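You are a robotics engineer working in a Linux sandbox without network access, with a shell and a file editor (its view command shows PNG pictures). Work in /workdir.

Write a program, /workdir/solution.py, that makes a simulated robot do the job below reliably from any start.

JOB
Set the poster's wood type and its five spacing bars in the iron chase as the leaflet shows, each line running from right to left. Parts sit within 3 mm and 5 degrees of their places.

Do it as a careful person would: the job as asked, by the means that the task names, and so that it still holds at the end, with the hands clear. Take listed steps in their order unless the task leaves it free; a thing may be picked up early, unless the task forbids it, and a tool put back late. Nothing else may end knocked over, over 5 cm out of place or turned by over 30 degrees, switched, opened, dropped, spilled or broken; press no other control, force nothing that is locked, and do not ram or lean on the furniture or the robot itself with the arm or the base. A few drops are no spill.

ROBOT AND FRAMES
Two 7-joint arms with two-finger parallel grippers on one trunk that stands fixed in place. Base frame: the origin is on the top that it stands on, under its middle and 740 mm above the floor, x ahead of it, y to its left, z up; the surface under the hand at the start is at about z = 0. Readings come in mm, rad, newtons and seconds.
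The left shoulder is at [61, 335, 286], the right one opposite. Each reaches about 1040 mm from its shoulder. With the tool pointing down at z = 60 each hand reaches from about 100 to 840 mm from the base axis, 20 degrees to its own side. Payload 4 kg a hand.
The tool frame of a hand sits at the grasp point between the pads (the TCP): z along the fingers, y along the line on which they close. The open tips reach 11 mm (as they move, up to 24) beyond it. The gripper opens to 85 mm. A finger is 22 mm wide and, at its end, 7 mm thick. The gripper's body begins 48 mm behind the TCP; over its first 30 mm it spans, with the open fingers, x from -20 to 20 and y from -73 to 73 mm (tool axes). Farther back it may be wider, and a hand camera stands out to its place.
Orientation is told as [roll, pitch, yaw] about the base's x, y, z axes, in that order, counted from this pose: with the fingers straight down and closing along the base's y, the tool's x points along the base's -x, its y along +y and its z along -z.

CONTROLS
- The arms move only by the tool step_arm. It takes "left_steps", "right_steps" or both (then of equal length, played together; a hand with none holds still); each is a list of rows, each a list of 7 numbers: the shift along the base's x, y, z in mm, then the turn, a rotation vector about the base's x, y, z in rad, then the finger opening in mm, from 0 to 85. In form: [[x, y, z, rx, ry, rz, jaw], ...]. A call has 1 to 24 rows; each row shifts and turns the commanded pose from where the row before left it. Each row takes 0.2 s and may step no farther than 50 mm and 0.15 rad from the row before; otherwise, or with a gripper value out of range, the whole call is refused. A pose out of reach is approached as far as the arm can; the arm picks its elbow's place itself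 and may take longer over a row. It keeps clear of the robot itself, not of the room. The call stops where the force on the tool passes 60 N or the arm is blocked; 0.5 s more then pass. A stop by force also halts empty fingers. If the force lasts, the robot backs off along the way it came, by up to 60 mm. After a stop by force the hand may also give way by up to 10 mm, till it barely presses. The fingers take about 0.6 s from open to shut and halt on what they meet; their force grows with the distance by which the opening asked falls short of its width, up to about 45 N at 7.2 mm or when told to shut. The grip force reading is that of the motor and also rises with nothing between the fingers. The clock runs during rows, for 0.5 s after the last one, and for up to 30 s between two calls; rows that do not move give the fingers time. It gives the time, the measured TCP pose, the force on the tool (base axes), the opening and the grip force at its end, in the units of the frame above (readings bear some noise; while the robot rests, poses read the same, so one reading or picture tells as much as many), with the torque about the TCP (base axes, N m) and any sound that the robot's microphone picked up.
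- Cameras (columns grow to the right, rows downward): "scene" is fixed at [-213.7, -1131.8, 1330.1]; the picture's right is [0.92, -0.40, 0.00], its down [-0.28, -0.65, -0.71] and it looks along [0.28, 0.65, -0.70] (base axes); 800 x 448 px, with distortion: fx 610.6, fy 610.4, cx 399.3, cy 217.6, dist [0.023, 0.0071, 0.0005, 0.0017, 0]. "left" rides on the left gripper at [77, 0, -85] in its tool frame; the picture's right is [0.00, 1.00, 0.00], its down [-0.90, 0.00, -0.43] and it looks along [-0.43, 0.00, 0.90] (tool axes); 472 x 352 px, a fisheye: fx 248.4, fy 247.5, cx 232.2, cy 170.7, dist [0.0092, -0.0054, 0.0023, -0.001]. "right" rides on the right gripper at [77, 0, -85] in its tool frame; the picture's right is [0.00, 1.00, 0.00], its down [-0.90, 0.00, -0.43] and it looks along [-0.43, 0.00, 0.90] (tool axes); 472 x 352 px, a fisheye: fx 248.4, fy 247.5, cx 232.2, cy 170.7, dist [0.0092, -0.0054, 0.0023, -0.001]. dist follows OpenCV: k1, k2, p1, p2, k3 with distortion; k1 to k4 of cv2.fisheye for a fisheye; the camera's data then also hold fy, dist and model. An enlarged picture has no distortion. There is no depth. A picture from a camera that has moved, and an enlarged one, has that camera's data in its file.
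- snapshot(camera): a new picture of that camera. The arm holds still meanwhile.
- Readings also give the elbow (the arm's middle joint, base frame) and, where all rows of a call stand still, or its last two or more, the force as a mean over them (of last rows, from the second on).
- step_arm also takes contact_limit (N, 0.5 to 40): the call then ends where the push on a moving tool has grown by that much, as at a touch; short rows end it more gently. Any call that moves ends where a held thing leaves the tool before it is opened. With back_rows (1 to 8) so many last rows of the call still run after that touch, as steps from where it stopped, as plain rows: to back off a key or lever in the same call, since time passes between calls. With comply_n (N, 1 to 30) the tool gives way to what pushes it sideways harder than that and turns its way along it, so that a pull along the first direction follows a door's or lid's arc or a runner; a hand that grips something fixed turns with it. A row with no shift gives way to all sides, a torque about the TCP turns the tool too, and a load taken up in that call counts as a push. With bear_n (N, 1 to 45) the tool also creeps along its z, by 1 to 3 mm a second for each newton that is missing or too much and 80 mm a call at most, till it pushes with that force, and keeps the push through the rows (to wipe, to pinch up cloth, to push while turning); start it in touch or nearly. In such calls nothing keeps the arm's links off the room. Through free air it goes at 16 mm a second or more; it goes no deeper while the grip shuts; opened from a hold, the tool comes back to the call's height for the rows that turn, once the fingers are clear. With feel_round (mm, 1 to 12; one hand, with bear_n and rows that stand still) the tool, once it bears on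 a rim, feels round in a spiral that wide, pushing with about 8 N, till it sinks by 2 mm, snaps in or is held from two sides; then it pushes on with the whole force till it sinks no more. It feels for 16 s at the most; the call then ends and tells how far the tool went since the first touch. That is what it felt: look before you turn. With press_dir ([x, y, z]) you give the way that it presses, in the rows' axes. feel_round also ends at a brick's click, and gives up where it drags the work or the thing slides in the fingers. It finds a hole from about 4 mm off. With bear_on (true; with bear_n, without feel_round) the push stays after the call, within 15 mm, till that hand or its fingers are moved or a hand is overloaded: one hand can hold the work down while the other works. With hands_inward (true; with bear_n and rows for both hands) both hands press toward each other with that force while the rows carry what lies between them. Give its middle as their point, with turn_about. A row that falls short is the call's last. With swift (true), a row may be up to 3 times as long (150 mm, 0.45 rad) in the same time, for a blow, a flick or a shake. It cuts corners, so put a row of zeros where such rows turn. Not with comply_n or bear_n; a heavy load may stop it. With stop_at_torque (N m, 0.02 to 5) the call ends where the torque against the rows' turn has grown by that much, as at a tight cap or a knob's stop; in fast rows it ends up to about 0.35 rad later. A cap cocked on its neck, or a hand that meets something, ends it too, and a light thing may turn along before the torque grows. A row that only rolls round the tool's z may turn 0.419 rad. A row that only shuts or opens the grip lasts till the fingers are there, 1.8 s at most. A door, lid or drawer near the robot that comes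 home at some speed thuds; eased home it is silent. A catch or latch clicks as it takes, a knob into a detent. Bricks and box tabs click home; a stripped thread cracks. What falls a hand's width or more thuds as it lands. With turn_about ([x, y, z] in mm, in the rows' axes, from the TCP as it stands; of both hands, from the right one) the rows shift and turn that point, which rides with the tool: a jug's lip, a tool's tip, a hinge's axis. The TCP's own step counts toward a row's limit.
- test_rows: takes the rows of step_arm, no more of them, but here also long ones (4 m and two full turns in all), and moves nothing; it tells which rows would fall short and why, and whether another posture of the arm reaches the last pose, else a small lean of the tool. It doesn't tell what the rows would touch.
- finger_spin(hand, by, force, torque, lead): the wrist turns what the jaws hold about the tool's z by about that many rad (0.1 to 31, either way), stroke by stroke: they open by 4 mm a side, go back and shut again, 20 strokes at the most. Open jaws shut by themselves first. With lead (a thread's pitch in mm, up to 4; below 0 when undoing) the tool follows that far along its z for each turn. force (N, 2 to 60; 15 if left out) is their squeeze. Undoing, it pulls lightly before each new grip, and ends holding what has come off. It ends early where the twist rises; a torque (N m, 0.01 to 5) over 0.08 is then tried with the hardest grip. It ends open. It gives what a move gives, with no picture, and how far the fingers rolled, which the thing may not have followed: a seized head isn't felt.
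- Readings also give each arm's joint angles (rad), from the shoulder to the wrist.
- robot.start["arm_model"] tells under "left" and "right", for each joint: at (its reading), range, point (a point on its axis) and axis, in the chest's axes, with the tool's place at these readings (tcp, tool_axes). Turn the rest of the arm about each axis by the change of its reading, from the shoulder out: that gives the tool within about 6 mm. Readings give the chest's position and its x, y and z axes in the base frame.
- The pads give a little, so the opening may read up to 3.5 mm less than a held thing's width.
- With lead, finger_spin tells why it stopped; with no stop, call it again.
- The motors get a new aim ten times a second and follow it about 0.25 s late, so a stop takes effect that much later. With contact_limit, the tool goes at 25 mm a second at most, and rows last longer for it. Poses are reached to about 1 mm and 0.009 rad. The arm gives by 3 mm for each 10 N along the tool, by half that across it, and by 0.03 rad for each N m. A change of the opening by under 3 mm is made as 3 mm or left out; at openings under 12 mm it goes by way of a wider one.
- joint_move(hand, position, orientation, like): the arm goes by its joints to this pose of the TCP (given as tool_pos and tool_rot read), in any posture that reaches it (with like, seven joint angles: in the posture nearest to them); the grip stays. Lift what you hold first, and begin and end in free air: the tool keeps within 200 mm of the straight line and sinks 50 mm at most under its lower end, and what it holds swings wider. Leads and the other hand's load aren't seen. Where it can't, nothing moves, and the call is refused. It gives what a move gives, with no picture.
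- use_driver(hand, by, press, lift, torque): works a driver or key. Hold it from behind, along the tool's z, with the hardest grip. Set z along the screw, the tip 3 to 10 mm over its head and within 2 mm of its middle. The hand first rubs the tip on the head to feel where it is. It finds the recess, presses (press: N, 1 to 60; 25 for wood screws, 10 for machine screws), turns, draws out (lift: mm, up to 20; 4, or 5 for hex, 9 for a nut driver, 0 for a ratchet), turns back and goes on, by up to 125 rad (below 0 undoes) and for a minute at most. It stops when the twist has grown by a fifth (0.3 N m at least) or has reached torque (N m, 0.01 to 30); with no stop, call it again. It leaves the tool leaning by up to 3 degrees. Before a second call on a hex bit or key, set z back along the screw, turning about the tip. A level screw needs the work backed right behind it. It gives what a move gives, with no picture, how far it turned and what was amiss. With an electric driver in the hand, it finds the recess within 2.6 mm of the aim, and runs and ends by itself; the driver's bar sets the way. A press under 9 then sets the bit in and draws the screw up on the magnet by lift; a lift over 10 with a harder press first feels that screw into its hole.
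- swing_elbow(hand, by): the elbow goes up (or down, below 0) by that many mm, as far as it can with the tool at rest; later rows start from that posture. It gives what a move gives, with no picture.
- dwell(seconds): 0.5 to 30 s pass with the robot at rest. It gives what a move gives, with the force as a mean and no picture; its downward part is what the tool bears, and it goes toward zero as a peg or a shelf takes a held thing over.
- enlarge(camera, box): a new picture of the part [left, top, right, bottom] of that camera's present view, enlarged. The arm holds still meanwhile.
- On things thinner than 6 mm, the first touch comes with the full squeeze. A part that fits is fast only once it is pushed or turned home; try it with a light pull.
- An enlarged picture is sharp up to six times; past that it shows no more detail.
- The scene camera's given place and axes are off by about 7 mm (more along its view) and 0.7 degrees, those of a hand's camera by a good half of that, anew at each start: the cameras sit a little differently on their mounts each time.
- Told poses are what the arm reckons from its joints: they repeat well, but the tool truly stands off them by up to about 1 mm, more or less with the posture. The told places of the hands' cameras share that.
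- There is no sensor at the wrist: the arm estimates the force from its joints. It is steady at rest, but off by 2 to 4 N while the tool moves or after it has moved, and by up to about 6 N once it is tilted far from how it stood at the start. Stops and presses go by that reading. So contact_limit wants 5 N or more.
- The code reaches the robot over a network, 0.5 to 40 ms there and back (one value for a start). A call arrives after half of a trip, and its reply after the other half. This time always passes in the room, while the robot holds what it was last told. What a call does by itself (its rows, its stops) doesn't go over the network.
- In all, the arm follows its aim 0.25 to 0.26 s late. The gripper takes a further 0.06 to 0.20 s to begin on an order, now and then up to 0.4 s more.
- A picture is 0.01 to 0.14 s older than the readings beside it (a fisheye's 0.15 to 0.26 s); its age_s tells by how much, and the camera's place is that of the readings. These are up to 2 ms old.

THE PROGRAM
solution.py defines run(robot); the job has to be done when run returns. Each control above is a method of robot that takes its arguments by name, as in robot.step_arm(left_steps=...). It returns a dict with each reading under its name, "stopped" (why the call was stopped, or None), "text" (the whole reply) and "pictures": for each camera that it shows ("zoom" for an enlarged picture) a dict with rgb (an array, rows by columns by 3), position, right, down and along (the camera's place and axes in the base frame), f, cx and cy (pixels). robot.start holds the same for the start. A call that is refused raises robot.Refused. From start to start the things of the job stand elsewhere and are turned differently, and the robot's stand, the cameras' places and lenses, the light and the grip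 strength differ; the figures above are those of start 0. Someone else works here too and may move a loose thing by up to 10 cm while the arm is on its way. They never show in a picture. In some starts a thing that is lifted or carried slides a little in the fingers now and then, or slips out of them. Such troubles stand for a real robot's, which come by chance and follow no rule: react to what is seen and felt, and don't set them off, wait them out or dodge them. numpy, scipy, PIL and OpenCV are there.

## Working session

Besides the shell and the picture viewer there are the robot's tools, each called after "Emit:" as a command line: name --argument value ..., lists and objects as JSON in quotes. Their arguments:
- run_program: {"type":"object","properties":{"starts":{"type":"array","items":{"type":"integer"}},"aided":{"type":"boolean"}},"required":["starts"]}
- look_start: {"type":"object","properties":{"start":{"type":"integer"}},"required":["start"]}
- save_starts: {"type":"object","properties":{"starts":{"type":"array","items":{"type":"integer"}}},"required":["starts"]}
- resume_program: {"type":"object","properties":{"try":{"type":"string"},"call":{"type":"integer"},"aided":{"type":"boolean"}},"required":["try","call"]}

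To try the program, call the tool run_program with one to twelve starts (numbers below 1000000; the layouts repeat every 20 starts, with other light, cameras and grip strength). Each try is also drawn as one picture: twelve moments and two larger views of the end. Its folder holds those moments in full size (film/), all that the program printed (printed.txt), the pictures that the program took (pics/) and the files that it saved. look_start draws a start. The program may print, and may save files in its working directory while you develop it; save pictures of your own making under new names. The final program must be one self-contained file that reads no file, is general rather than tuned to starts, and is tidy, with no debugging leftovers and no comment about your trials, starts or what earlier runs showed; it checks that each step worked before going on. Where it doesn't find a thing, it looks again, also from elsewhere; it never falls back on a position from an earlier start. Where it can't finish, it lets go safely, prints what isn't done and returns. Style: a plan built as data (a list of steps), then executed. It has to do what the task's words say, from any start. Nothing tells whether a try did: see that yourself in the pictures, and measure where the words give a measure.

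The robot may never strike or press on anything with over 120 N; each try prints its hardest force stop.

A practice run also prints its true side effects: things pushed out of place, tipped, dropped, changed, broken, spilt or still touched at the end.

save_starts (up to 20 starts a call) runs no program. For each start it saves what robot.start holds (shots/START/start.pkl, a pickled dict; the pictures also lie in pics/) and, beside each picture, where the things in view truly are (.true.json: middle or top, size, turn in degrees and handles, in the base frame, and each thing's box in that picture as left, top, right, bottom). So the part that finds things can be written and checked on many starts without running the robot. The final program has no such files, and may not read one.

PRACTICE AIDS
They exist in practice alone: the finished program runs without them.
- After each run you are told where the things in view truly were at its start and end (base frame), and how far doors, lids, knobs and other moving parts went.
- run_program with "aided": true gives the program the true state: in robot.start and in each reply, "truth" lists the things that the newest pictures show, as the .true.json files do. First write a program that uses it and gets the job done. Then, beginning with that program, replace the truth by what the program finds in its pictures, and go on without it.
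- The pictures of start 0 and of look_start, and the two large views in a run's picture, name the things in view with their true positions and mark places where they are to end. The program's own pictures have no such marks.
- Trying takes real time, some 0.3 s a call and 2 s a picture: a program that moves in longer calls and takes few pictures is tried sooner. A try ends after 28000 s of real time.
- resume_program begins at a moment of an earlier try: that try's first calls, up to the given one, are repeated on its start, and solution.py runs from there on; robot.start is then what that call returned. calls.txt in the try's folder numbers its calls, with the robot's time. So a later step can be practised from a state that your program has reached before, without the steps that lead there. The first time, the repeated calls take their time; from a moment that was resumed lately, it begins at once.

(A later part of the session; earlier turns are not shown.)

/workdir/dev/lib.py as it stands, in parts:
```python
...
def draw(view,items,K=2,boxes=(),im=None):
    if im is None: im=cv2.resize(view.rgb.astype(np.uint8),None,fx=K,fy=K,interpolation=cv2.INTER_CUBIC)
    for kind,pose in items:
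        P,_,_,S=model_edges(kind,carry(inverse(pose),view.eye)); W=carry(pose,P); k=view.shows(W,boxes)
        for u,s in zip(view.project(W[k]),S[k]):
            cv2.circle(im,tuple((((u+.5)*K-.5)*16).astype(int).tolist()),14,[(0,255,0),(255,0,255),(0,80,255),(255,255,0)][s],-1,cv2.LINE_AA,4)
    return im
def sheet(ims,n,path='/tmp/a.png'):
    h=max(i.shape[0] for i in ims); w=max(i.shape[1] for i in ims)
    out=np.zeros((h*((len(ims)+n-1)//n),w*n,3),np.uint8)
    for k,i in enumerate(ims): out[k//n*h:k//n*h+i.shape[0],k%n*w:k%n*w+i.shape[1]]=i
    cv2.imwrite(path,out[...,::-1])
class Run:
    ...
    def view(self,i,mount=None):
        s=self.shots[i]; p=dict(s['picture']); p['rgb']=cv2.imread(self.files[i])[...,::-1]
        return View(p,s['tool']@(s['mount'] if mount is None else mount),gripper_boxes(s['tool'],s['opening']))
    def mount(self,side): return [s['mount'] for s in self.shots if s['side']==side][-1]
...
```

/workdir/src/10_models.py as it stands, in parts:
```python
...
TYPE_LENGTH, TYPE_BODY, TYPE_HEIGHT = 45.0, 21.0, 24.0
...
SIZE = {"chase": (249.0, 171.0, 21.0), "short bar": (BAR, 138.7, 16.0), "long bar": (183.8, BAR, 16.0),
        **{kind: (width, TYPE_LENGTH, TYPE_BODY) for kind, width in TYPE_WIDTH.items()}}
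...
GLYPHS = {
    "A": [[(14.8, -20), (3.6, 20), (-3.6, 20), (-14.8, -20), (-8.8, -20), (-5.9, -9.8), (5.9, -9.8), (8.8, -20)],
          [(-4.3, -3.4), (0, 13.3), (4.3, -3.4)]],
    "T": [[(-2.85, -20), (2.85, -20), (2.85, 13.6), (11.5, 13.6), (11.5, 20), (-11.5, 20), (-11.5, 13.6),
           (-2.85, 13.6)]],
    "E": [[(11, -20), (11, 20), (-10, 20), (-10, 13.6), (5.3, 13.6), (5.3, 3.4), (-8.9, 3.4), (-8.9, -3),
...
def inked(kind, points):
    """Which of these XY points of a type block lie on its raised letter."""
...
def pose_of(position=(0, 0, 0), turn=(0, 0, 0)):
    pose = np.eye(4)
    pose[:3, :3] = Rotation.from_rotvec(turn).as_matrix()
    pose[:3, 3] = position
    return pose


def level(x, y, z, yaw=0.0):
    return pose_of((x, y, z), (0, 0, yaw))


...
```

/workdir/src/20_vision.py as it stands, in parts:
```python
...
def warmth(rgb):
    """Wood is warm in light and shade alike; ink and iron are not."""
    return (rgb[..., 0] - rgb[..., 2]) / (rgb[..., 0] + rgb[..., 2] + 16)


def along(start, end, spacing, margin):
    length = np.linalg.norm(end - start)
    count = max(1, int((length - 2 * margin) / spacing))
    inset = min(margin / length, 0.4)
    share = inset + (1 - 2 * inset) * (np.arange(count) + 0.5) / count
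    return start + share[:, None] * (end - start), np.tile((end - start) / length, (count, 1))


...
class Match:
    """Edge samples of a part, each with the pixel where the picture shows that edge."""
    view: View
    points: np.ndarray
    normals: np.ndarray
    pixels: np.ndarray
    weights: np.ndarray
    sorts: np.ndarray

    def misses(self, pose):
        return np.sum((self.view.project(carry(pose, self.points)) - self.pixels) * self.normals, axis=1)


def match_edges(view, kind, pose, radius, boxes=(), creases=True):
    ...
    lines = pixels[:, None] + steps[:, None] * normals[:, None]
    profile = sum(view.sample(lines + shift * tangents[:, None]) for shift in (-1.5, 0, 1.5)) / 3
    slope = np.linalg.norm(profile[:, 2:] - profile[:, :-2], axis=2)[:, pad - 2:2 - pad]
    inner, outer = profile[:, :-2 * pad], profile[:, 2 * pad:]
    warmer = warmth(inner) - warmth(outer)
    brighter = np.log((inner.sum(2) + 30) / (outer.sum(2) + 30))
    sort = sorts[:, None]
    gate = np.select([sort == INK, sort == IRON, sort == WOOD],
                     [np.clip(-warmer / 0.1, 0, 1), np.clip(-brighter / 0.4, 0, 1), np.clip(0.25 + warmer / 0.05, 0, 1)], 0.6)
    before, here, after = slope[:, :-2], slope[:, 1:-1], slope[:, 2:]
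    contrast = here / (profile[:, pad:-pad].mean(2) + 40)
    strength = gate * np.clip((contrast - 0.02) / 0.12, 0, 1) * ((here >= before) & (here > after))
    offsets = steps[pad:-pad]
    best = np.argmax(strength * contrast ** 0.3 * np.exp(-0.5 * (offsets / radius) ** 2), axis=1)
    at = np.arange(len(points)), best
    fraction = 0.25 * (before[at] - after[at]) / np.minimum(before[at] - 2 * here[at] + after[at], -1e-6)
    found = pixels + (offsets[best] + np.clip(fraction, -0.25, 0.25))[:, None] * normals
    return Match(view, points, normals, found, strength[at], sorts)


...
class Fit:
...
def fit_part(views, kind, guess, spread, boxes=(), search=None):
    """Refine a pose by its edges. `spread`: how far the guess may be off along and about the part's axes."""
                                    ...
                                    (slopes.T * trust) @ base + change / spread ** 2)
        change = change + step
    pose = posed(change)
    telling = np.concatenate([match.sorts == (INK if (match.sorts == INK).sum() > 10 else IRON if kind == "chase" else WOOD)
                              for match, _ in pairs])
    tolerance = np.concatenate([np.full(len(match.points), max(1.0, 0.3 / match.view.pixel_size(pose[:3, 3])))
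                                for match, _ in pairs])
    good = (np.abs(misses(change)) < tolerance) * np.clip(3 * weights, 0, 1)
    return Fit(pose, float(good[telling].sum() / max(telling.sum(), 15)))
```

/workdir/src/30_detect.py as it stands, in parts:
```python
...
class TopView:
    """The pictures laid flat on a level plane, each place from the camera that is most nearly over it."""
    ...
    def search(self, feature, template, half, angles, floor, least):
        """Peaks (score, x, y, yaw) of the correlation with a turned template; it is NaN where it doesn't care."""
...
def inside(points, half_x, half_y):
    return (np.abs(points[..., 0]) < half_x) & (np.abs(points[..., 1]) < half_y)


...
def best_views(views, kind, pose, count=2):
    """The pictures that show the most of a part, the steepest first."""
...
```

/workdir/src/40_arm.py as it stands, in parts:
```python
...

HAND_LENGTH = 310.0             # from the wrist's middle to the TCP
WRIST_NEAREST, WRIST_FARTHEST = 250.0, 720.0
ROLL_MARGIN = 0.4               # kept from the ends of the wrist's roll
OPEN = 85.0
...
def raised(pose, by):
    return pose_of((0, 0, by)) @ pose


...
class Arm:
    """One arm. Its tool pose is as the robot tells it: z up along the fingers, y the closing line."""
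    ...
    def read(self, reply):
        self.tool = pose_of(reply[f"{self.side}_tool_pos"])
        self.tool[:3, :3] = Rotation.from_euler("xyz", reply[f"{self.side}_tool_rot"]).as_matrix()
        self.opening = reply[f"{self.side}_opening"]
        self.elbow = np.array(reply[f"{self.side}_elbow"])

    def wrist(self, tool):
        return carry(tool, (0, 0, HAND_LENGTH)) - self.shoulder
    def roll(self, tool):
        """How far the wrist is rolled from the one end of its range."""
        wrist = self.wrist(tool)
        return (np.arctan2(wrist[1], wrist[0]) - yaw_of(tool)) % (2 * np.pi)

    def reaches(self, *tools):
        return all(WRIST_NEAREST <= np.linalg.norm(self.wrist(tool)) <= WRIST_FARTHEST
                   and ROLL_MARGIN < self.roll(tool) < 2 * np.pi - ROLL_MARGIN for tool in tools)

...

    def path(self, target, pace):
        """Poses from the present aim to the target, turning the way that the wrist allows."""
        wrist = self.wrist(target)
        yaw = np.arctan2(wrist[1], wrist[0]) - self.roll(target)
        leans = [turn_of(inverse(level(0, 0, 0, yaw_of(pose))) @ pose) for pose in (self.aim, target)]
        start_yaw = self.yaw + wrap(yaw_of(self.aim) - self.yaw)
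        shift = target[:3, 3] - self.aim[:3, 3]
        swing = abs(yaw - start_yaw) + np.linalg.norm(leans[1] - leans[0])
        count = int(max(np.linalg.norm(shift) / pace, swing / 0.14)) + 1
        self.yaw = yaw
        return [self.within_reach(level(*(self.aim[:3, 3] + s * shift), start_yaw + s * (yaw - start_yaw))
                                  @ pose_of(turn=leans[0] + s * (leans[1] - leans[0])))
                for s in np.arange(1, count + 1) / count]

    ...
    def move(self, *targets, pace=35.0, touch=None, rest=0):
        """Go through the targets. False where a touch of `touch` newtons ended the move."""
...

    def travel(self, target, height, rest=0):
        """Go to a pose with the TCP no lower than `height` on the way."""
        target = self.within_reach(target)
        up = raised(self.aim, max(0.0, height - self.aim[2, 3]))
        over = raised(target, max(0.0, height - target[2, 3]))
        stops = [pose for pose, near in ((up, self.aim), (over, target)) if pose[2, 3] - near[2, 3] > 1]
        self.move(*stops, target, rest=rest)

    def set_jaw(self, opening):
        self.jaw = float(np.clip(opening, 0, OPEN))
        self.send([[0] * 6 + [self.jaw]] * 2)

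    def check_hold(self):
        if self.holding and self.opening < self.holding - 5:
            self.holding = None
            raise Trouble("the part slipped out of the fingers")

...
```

```bash
cd /workdir; for s in 1 4 9; do grep -v "^  File\|^    \|~~" runs/010_start$s/dev.txt | cut -c1-170; grep "line.*in \(_exec\|calibrate\|use\|park\)" runs/010_start$s/dev.txt; tail -3 runs/010_start$s/calls.txt | cut -c1-600; done; python3 - <<'E'
exec(open('/workdir/dev/lib.py').read())
for s in (1,4,9):
    R=Run(f'010_start{s}')
    print(s,[(x['side'][0],x['tool'][:3,3].round().tolist(),x['elbow'].round().tolist()) for x in R.shots[6:]])
E
```

```text
t=26 c=15 calibrate right
   fit sight chase shot 6 q1.00 [1.3 -0.4 -7.1 | 0.1 -0.2 -0.5]
   fit sight chase shot 7 q1.00 [-2.5 5.6 -0.9 | 0.1 0.2 -0.1]
   fit sight chase shot 8 q1.00 [2.9 -0.4 0.8 | 0.1 0.1 0.2]
   send 23 right [260.1 127.6 38.8 | -0.1 0.1 -90.2] F [-1.  -2.2  0. ] open 45.1 stopped in row 13 (right hand): the force on the tool changed by as much as was asked; t
   fit sight chase shot 9 q1.00 [0.3 -0.5 0.2 | -0.4 -0.1 -0.1]
   mount [-80.5 -1.8 93.1 | 113.3 112.8 25.7] chase [260.0 127.4 11.8 | -0.0 -0.0 -90.6]
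t=52 c=28 calibrate left
   fit sight chase shot 10 q1.00 [-2.7 -1.8 0.3 | -0.1 0.1 0.9]
   fit sight chase shot 11 q1.00 [3.7 -0.4 -0.6 | -0.0 0.1 -0.1]
   fit sight chase shot 12 q1.00 [-0.4 0.0 0.5 | -0.0 0.1 0.1]
   send 36 left [260.3 128.1 38.3 | 0.0 -0.1 -89.7] F [0.7 1.1 0.5] open 45.1 stopped in row 15 (left hand): the force on the tool changed by as much as was asked; the co
   fit sight chase shot 13 q1.00 [-0.4 -0.7 -0.3 | -0.4 0.1 -0.1]
   mount [-79.2 2.0 84.9 | 113.3 112.9 25.8] chase [259.5 128.1 11.6 | -0.0 -0.0 -90.0]
   fit _exec short bar shot 14 q0.83 [-0.7 0.1 0.6 | -0.0 -0.0 -0.6]
   fit _exec long bar shot 15 q0.85 [0.3 -0.3 -0.3 | 0.0 -0.0 0.1]
   text 48 ['left hand out of reach, approached as far as the arm can: row 5 (row 5: joint 1 at its end (1 is at the shoulder); short by 14.0 mm and 0.087 rad)']
Traceback (most recent call last):
<run_path>.Trouble: the left arm didn't get there: it fell short

END t=95 calls=49 real=74
  File "solution.py", line 1207, in _exec
47 92.2 s enlarge
48 94.0 s step_arm
49 94.7 s step_arm
t=27 c=15 calibrate right
   fit sight chase shot 6 q1.00 [0.4 7.2 0.5 | 0.3 0.0 0.7]
   fit sight chase shot 7 q1.00 [-6.1 -4.4 1.5 | 0.3 0.1 -0.2]
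   fit sight chase shot 8 q1.00 [-3.0 -0.1 -1.4 | 0.1 0.1 0.2]
   send 23 right [260.0 128.0 38.9 | -0.1 -0.1 -89.8] F [-0.1 -0.6  2.3] open 45.3 stopped in row 15 (right hand): the force on the tool changed by as much as was asked; 
   fit sight chase shot 9 q1.00 [-0.3 0.1 -0.2 | -0.2 0.1 -0.1]
   mount [-70.3 -1.4 79.2 | 113.5 112.4 25.6] chase [260.1 127.7 12.2 | -0.0 -0.0 -90.2]
t=52 c=28 calibrate left
   fit sight chase shot 10 q1.00 [0.1 -0.6 6.3 | -0.2 0.2 -0.1]
   fit sight chase shot 11 q1.00 [3.2 0.2 -0.8 | -0.3 -0.1 -0.0]
   fit sight chase shot 12 q1.00 [-2.7 0.5 0.8 | -0.3 -0.1 -0.0]
   send 36 left [259.7 126.6 38.8 | 0.0 0.2 -90.5] F [ 0.6 -2.1  3.2] open 45.3 stopped in row 13 (left hand): the force on the tool changed by as much as was asked; the 
   fit sight chase shot 13 q1.00 [-0.3 -0.4 -0.1 | -0.3 -0.0 -0.1]
   mount [-76.7 -2.7 79.1 | 113.2 113.4 25.9] chase [260.0 127.6 12.0 | -0.0 -0.0 -90.2]
   fit _exec short bar shot 14 q0.92 [-0.0 0.2 0.6 | -0.0 -0.0 -0.1]
   fit _exec long bar shot 15 q0.91 [0.4 0.2 -0.4 | -0.0 -0.0 -0.1]
   fit _exec long bar shot 16 q0.92 [-0.2 -0.3 0.1 | 0.0 0.0 -0.2]
   text 51 ['left hand out of reach, approached as far as the arm can: row 1 (row 1: the arm would meet the other arm; short by 28.0 mm and 0.0 rad)']
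Traceback (most recent call last):
<run_path>.Trouble: the left arm didn't get there: it fell short

END t=105 calls=52 real=80
  File "solution.py", line 1205, in _exec
  File "solution.py", line 753, in use
  File "solution.py", line 746, in park
50 100.9 s enlarge
51 102.2 s step_arm
52 104.6 s step_arm
t=26 c=15 calibrate right
   fit sight chase shot 6 q1.00 [1.3 -4.7 -0.9 | 0.0 -0.1 0.0]
   fit sight chase shot 7 q1.00 [0.4 6.8 -1.4 | 0.2 -0.0 -0.2]
   fit sight chase shot 8 q1.00 [0.3 -0.0 1.8 | 0.3 -0.1 0.2]
   send 23 right [261.1 128.1 38.7 | -0.1 0.1 -90.3] F [ 0.6 -1.9  2.3] open 45.1 stopped in row 14 (right hand): the force on the tool changed by as much as was asked; t
   fit sight chase shot 9 q1.00 [0.0 -0.7 -0.2 | -0.2 -0.1 0.0]
   mount [-80.2 -2.1 86.7 | 113.2 113.1 25.3] chase [260.2 127.9 12.0 | -0.0 -0.0 -90.2]
t=51 c=28 calibrate left
   fit sight chase shot 10 q1.00 [1.2 -1.7 0.4 | -0.1 0.0 0.1]
   text 31 ['left hand out of reach, approached as far as the arm can: row 8 (row 8: joint 1 at its end (1 is at the shoulder); short by 5.0 mm and 0.105 rad)']
   TROUBLE calibrate the left arm didn't get there: it fell short
Traceback (most recent call last):
<run_path>.Trouble: the left arm didn't get there: it fell short

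END t=57 calls=31 real=48
  File "solution.py", line 1198, in _exec
  File "solution.py", line 836, in calibrate
29 54.6 s step_arm
30 54.6 s enlarge
31 57.1 s step_arm
1 [('r', [242.0, 126.0, 210.0], [96.0, -121.0, 649.0]), ('r', [257.0, 58.0, 203.0], [142.0, -271.0, 694.0]), ('r', [263.0, 112.0, 202.0], [161.0, -150.0, 653.0]), ('r', [260.0, 128.0, 84.0], [187.0, -90.0, 608.0]), ('l', [246.0, 126.0, 212.0], [73.0, 313.0, 706.0]), ('l', [260.0, 62.0, 212.0], [89.0, 146.0, 663.0]), ('l', [258.0, 111.0, 212.0], [76.0, 291.0, 705.0]), ('l', [259.0, 128.0, 86.0], [133.0, 190.0, 676.0]), ('r', [285.0, 296.0, 101.0], [122.0, 37.0, 483.0]), ('l', [384.0, 129.0, 103.0], [304.0, 342.0, 629.0])]
4 [('r', [245.0, 126.0, 218.0], [85.0, -117.0, 648.0]), ('r', [268.0, 58.0, 218.0], [132.0, -270.0, 696.0]), ('r', [263.0, 116.0, 220.0], [149.0, -149.0, 655.0]), ('r', [260.0, 127.0, 88.0], [178.0, -89.0, 610.0]), ('l', [246.0, 128.0, 213.0], [77.0, 321.0, 706.0]), ('l', [259.0, 61.0, 218.0], [137.0, 177.0, 670.0]), ('l', [260.0, 109.0, 218.0], [88.0, 303.0, 705.0]), ('l', [260.0, 128.0, 87.0], [161.0, 223.0, 680.0]), ('r', [285.0, 295.0, 104.0], [115.0, 40.0, 479.0]), ('l', [385.0, 129.0, 103.0], [186.0, 167.0, 653.0]), ('l', [181.0, -272.0, 103.0], [174.0, 14.0, 539.0])]
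9 [('r', [247.0, 127.0, 212.0], [100.0, -119.0, 648.0]), ('r', [257.0, 58.0, 211.0], [138.0, -273.0, 696.0]), ('r', [264.0, 110.0, 208.0], [160.0, -154.0, 654.0]), ('r', [260.0, 128.0, 86.0], [185.0, -91.0, 609.0]), ('l', [246.0, 128.0, 212.0], [125.0, 355.0, 701.0])]
```

```bash
cd /workdir; python3 - <<'E'
import pickle,numpy as np
np.set_printoptions(suppress=True,precision=3,linewidth=170)
S=pickle.load(open('shots/1/start.pkl','rb'))
for s in ('left','right'):
    m=S['arm_model'][s]
    for k,v in m.items(): print(s,k,np.array(v).tolist())
print([k for k in S])
E
```

```text
left at [0.42289, 0.35709, 0.95417, 1.71583, -0.30665, 1.22976, -2.53457]
left range [[-3.05433, 3.05433], [-2.19911, 2.19911], [-3.05433, 3.05433], [0.03491, 2.53073], [-3.05433, 3.05433], [-2.04204, 2.04204], [-3.05433, 3.05433]]
left point [[60.0, 330.0, -128.3], [62.2, 334.9, 0.0], [131.9, 310.5, 197.1], [201.9, 275.0, 392.4], [366.2, 381.5, 320.7], [448.3, 438.3, 285.1], [448.1, 438.2, 117.7]]
left axis [[0.0, 0.0, -1.0], [0.4104, 0.9119, 0.0], [0.3188, -0.1435, 0.9369], [-0.4598, 0.841, 0.2852], [0.774, 0.537, -0.3355], [-0.5698, 0.8218, 0.0008], [-0.0013, 0.0001, -1.0]]
left slides [False, False, False, False, False, False, False]
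left tcp [447.9, 438.2, -24.4]
left tool_axes [[-1.0, 0.0007, 0.0013], [0.0007, 1.0, 0.0001], [-0.0013, 0.0001, -1.0]]
right at [0.75311, 0.36373, -0.06632, 1.44042, 0.02443, 1.33867, 2.32024]
right range [[-3.05433, 3.05433], [-2.19911, 2.19911], [-3.05433, 3.05433], [0.03491, 2.53073], [-3.05433, 3.05433], [-2.04204, 2.04204], [-3.05433, 3.05433]]
right point [[60.0, -330.0, -128.3], [63.7, -333.9, 0.0], [122.6, -287.4, 196.7], [172.6, -231.9, 393.4], [306.3, -79.1, 345.6], [376.4, -3.6, 321.2], [376.3, -3.5, 153.7]]
right axis [[0.0, 0.0, 1.0], [-0.6839, 0.7296, 0.0], [-0.2595, -0.2432, -0.9346], [-0.7275, 0.6857, 0.0235], [-0.6635, -0.7118, 0.2303], [-0.7315, 0.6818, -0.0002], [0.0001, 0.0003, 1.0]]
right slides [False, False, False, False, False, False, False]
right tcp [376.3, -3.6, 11.7]
right tool_axes [[-1.0, 0.0007, 0.0001], [0.0007, 1.0, -0.0003], [-0.0001, -0.0003, -1.0]]
['stopped', 'text', 'clock', 'left_tool_pos', 'left_tool_rot', 'left_ft_force', 'left_ft_torque', 'left_opening', 'left_grip_force', 'left_joint angles', 'left_elbow', 'right_tool_pos', 'right_tool_rot', 'right_ft_force', 'right_ft_torque', 'right_opening', 'right_grip_force', 'right_joint angles', 'right_elbow', 'chest position', 'chest axes', 'pictures', 'arm_model']
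```

View /workdir/runs/010_start4/film.png

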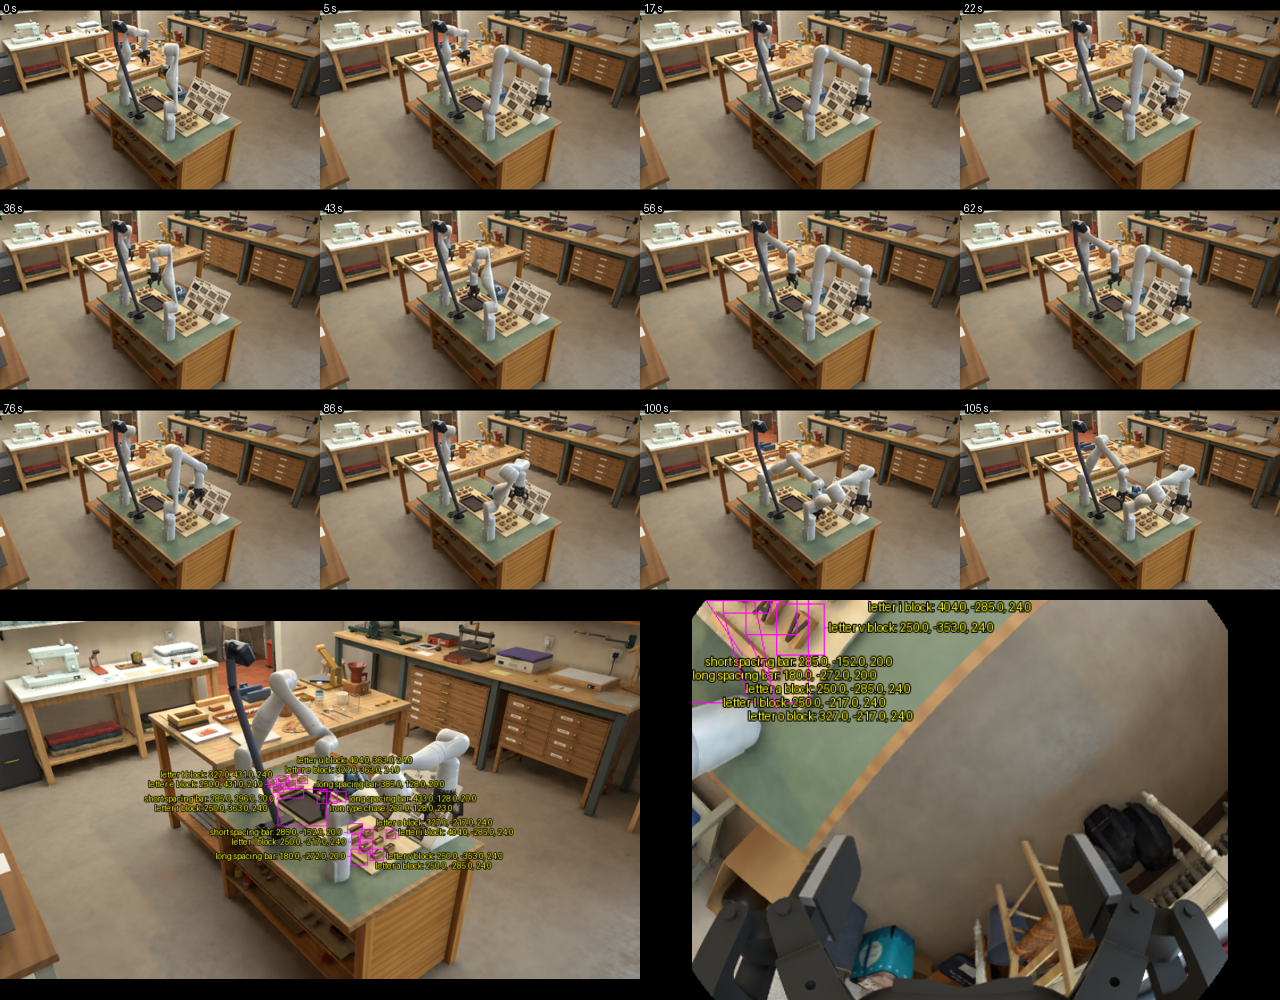

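```bash
cd /workdir
python3 - <<'E'
p='src/40_arm.py'; s=open(p).read()
s=s.replace('''HAND_LENGTH = 310.0             # from the wrist's middle to the TCP
WRIST_NEAREST, WRIST_FARTHEST = 250.0, 720.0
''','''UPPER_ARM, FOREARM, HAND_LENGTH = 421.0, 314.0, 310.0
WRIST_NEAREST, WRIST_FARTHEST = 250.0, 720.0
STEEPEST = np.radians(79)       # with the upper arm upright, the shoulder's joints lose their bearings
''')
a=s.index('    def reaches(self'); b=s.index('    def path(self')
s=s[:a]+'''    @staticmethod
    def spans(height):
        """The least and the greatest level distance of the wrist from the shoulder, at this height over it."""
        nearest, farthest = (np.sqrt(max(limit ** 2 - height ** 2, 0)) for limit in (WRIST_NEAREST, WRIST_FARTHEST))
        drop = UPPER_ARM * np.sin(STEEPEST) - height
        steep = UPPER_ARM * np.cos(STEEPEST) + np.sqrt(FOREARM ** 2 - drop ** 2) if drop < FOREARM else 0
        return max(nearest, steep), farthest

    def reaches(self, *tools):
        for tool in tools:
            wrist = self.wrist(tool)
            nearest, farthest = self.spans(wrist[2])
            if not (nearest <= np.hypot(*wrist[:2]) <= farthest and ROLL_MARGIN < self.roll(tool) < 2 * np.pi - ROLL_MARGIN):
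                return False
        return True

    def within_reach(self, tool):
        """The pose, shifted level toward or away from the shoulder as far as is needed to reach it."""
        wrist = self.wrist(tool)
        span, (nearest, farthest) = np.hypot(*wrist[:2]), self.spans(wrist[2])
        return pose_of((*(wrist[:2] * (np.clip(span, nearest - 2, farthest + 2) / span - 1)), 0)) @ tool

    def looking_from(self, eye, yaw, pitch=0.0):
        """A pose that puts the camera at `eye`, leaning sideways as little as the reach allows."""
        poses = [level(*eye, yaw) @ pose_of(turn=(lean, 0, 0)) @ pose_of(turn=(0, pitch, 0)) @ pose_of(-self.mount[:3, 3])
                 for lean in (0, 0.1, -0.1, 0.2, -0.2, 0.3, -0.3, 0.4, -0.4)]
        return min(poses, key=lambda pose: round(np.linalg.norm(self.within_reach(pose) - pose)))

'''+s[b:]
s=s.replace('''        self.elbow = np.array(reply[f"{self.side}_elbow"])
''','''        self.elbow = np.array(reply[f"{self.side}_elbow"])
        self.joints = reply[f"{self.side}_joint angles"]
''')
a=s.index('    def travel(self'); b=s.index('    def set_jaw(self')
s=s[:a]+'''    def lift_elbow(self):
        """The elbow drifts sideways as the arm moves about; bring it back over the line to the wrist."""
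        across = np.cross(self.wrist(self.tool), (0, 0, 1))
        if abs((self.elbow - self.shoulder) @ across) > 60 * np.linalg.norm(across):
            self.read(self.robot.swing_elbow(hand=self.side, by=200))
            self.check_hold()

    def travel(self, target, height):
        """Go to a pose with the TCP no lower than `height` on the way, and come to rest there."""
        target = self.within_reach(target)
        up = raised(self.aim, max(0.0, height - self.aim[2, 3]))
        over = raised(target, max(0.0, height - target[2, 3]))
        stops = [pose for pose, near in ((up, self.aim), (over, target)) if pose[2, 3] - near[2, 3] > 1]
        self.move(*stops, target, rest=2)
        self.lift_elbow()

'''+s[b:]
open(p,'w').write(s)
E
python3 - <<'E'
exec(open('/workdir/dev/lib.py').read())
for z in (45,60,75,90,105,120,150,180,210,240): print(z,np.round(Arm.spans(z+24)))
E
```

```text
45 [240. 717.]
60 [235. 715.]
75 [230. 713.]
90 [222. 711.]
105 [214. 708.]
120 [242. 705.]
150 [284. 699.]
180 [314. 690.]
210 [338. 681.]
240 [357. 670.]
```

```bash
cd /workdir; cat >> dev/lib.py <<'E'
TRUE=[("short bar",285,296),("short bar",285,-152),("long bar",385,128),("long bar",433,128),("long bar",180,-272),("L",250,-217),("A",250,-285),("V",250,-353),("O",327,-217),("T",327,-285),("R",327,-353),("E",404,-217),("I",404,-285),("R",250,363),("E",250,431),("E",327,363),("T",327,431),("U",404,363),("!",404,431)]
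def survey_views(R,n=6): return [R.view(i,R.mount(R.shots[i]['side'])) for i in range(n)]
E
cat > /tmp/t.py <<'E'
exec(open('/workdir/dev/lib.py').read())
ims=[]
feats={'warm':lambda c:-np.clip(warmth(c),0.02,0.22),'logred':lambda c:-np.log(c[...,0]+30),'chroma':lambda c:-np.log(np.maximum(c[...,0]-c[...,2],0)+15),
 'chroma2':lambda c:-np.log(np.clip(c[...,0]-c[...,2],10,90)+15)-np.log(c[...,0]+30),'red':lambda c:-c[...,0]/100}
for s in (1,3,4,5,6,7,8):
    R=Run(f'010_start{s}'); views=survey_views(R)
    top=TopView(views,(140,480,-440,490),35,1.5)
    ims.append(np.transpose(top.rgb,(1,0,2))[::-1,::-1].astype(np.uint8))
    out=[]
    for n,f in feats.items():
        sc=[]
        for k,x,y in TRUE[5:]:
            top=TopView(views,(x-50,x+50,y-50,y+50),35,2)
            half = (max(SIZE[k][0] / 2 + 1, 10), TYPE_LENGTH / 2 + 2)
            p=top.search(f(top.rgb),lambda p: inked(k,p),half,[-np.pi/2],0.02,0.1)
            sc.append(max([q[0] for q in p if abs(q[1]-x)<5 and abs(q[2]-y)<5]+[0]))
        out.append('%s %.2f/%.2f'%(n,min(sc),np.mean(sc)))
    print(s,*out)
sheet(ims,2)
E
python3 /tmp/t.py
```

```text
1 warm 0.00/0.67 logred 0.83/0.90 chroma 0.87/0.92 chroma2 0.91/0.93 red 0.77/0.87
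3 warm 0.20/0.71 logred 0.79/0.90 chroma 0.87/0.91 chroma2 0.87/0.92 red 0.77/0.87
4 warm 0.00/0.56 logred 0.77/0.88 chroma 0.84/0.90 chroma2 0.84/0.91 red 0.76/0.86
5 warm 0.00/0.57 logred 0.79/0.89 chroma 0.85/0.89 chroma2 0.86/0.90 red 0.78/0.86
6 warm 0.00/0.55 logred 0.82/0.90 chroma 0.87/0.91 chroma2 0.87/0.92 red 0.80/0.87
7 warm 0.26/0.74 logred 0.87/0.91 chroma 0.92/0.94 chroma2 0.90/0.94 red 0.81/0.88
8 warm 0.00/0.69 logred 0.81/0.89 chroma 0.87/0.90 chroma2 0.88/0.91 red 0.80/0.87
```

View /tmp/a.png

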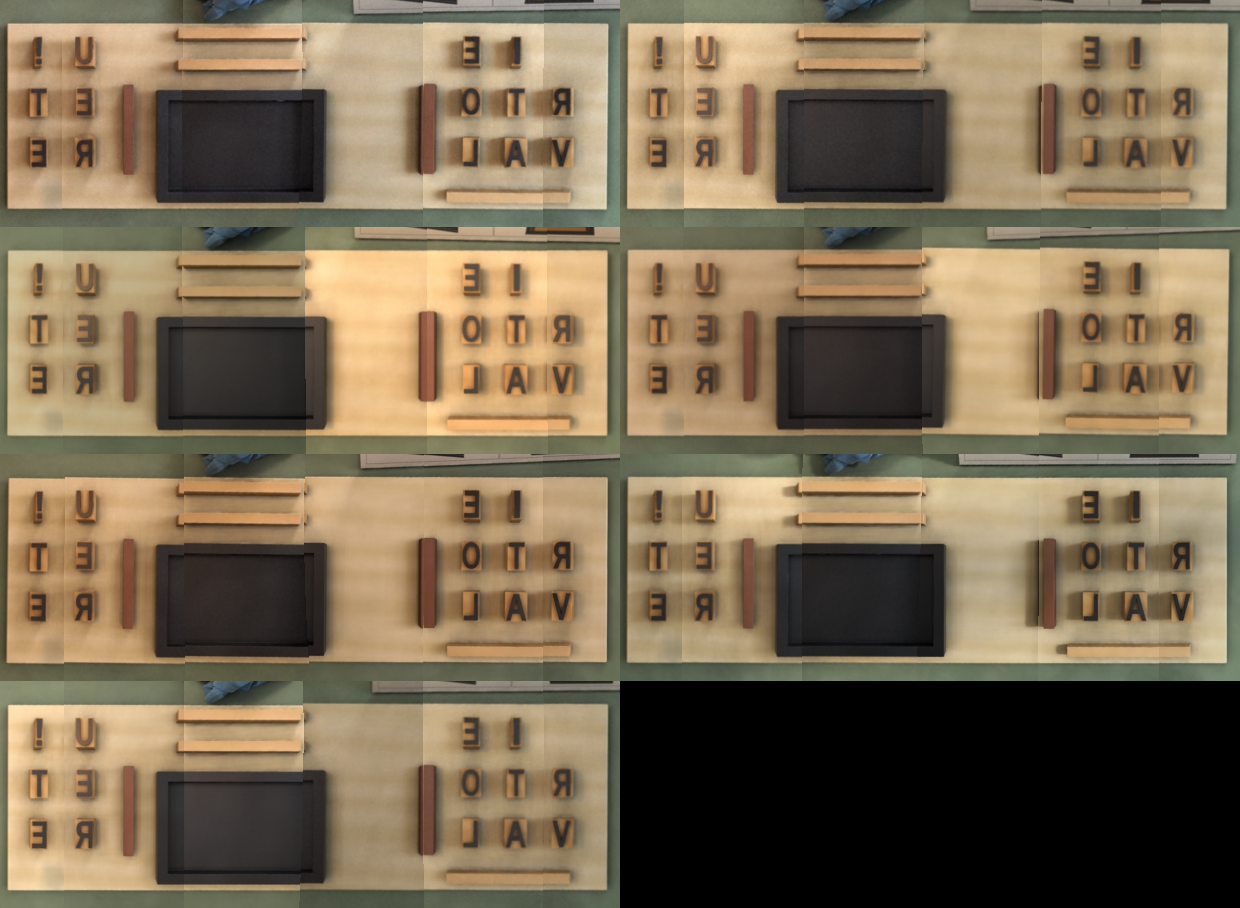

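```bash
cd /workdir; python3 - <<'E'
p='src/20_vision.py'; s=open(p).read()
s=s.replace('''def along(start''','''def inkiness(rgb):
    """High on ink, be it dark or glossy grey; low on wood."""
    return -np.log(np.clip(rgb[..., 0] - rgb[..., 2], 10, 90) + 15) - np.log(rgb[..., 0] + 30)


def along(start''')
s=s.replace('''[np.clip(-warmer / 0.1, 0, 1), np.clip(-brighter / 0.4, 0, 1), np.clip(0.25 + warmer / 0.05, 0, 1)], 0.6)''',
'''[(inkiness(inner) - inkiness(outer)) / 0.6, -brighter / 0.4, 0.25 + warmer / 0.05], 0.6).clip(0, 1)''')
s=s.replace('''    points: np.ndarray
    normals: np.ndarray
''','''    points: np.ndarray
    directions: np.ndarray
    normals: np.ndarray
''').replace("Match(view, points, normals,","Match(view, points, directions, normals,")
s=s.replace('''    return Fit(pose, float(good[telling].sum() / max(telling.sum(), 15)))''','''    directions = np.abs(np.concatenate([match.directions for match, _ in pairs]))
    shares = [good[telling].sum() / max(telling.sum(), 15)]
    for axis in (0, 1):
        group = telling & (directions[:, axis] > 0.5)
        shares.append(1.5 * good[group].sum() / max(group.sum(), 6))
    return Fit(pose, float(min(shares)))''')
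open(p,'w').write(s)
E
cat > /tmp/t.py <<'E'
exec(open('/workdir/dev/lib.py').read())
feats={'warm':warmth,'red':redness,'bright':lambda c:np.log(c[...,0]+30),'wood':lambda c:np.log(np.maximum(c[...,0]-c[...,2],0)+15)}
for s in (1,3,4,5,6,7,8):
    R=Run(f'010_start{s}'); views=survey_views(R)
    out=[]
    for n,f in feats.items():
        sc=[]
        for k,x,y in TRUE[:5]:
            top=TopView(views,(x-120,x+120,y-120,y+120),25,2.5)
            a, b = np.array(SIZE[k][:2]) / 2 + 1
            p=top.search(f(top.rgb),lambda p: inside(p,a,b),(a+9,b+9),[-np.pi/2],0.01,0.1)
            sc.append(max([q[0] for q in p if abs(q[1]-x)<8 and abs(q[2]-y)<8]+[0]))
        out.append('%s %s'%(n,np.round(sc,2)))
    print(s,*out)
    qs=[]
    for k,x,y in TRUE:
        g=level(x+1,y-1,12,-np.pi/2+.02)
        f=fit_part(best_views(views,k,g,1 if k in GLYPHS else 2),k,g,(2,2,2,.003,.003,.07 if k in GLYPHS else .03),search=4)
        qs.append(f.quality)
    print('   q',np.round(qs,2))
E
python3 /tmp/t.py
```

```text
1 warm [0.74 0.69 0.   0.75 0.  ] red [0.96 0.93 0.18 0.   0.  ] bright [0.   0.   0.65 0.72 0.66] wood [0.   0.75 0.87 0.8  0.9 ]
   q [0.88 0.75 0.72 0.89 0.75 1.   0.96 0.96 1.   1.   1.   1.   1.   1.   1.   1.   1.   0.75 1.  ]
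3 warm [0.88 0.78 0.83 0.77 0.82] red [0.96 0.95 0.24 0.5  0.  ] bright [0.   0.   0.67 0.73 0.65] wood [0.   0.5  0.83 0.77 0.91]
   q [0.75 0.93 0.88 0.84 0.59 1.   0.97 0.94 1.   1.   0.98 0.96 1.   0.98 1.   0.99 1.   0.98 1.  ]
4 warm [0.91 0.67 0.81 0.69 0.79] red [0.94 0.95 0.   0.   0.  ] bright [0.   0.   0.58 0.7  0.67] wood [0.   0.   0.76 0.75 0.84]
   q [0.99 0.98 0.92 0.79 0.89 1.   0.98 0.96 0.99 1.   1.   0.96 1.   0.99 1.   0.95 1.   0.8  1.  ]
5 warm [0.9  0.8  0.86 0.77 0.81] red [0.95 0.96 0.27 0.51 0.  ] bright [0.   0.   0.65 0.68 0.69] wood [0.   0.34 0.84 0.78 0.89]
   q [0.99 0.75 0.92 0.85 0.59 1.   0.97 0.95 1.   1.   1.   0.96 1.   1.   1.   1.   1.   0.94 1.  ]
6 warm [0.85 0.78 0.76 0.72 0.78] red [0.95 0.92 0.   0.44 0.  ] bright [0.   0.   0.65 0.73 0.67] wood [0.   0.51 0.79 0.77 0.89]
   q [0.76 1.   0.56 0.6  0.54 1.   0.99 0.97 1.   1.   1.   1.   1.   0.98 1.   1.   1.   0.93 1.  ]
7 warm [0.84 0.78 0.85 0.77 0.82] red [0.97 0.94 0.12 0.5  0.  ] bright [0.   0.   0.63 0.72 0.63] wood [0.   0.66 0.83 0.78 0.93]
   q [0.9  0.98 0.61 0.51 0.95 1.   0.96 0.96 1.   0.99 1.   1.   0.88 0.88 1.   1.   1.   0.97 1.  ]
8 warm [0.91 0.77 0.84 0.78 0.82] red [0.96 0.96 0.27 0.5  0.  ] bright [0.   0.   0.71 0.76 0.67] wood [0.34 0.51 0.87 0.79 0.9 ]
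   q [0.99 0.97 0.95 0.91 0.92 1.   0.97 0.95 1.   1.   0.92 0.99 1.   0.96 1.   0.94 1.   0.82 1.  ]
```

```bash
cd /workdir; cat > /tmp/t.py <<'E'
exec(open('/workdir/dev/lib.py').read())
ims=[]
for s in (1,4,6):
    R=Run(f'010_start{s}')
    for i in (14,15):
        v=R.view(i); f=[f for f in R.fits if f['shot']==i][0]
        im=draw(v,[(f['kind'],f['pose'])],2); h,w=im.shape[:2]; print(im.shape)
        ims.append(im[:,max(0,w//2-110):w//2+110])
sheet(ims,6)
E
python3 /tmp/t.py
```

```text
(944, 944, 3)
(944, 944, 3)
(944, 944, 3)
(944, 944, 3)
(944, 944, 3)
(944, 944, 3)
```

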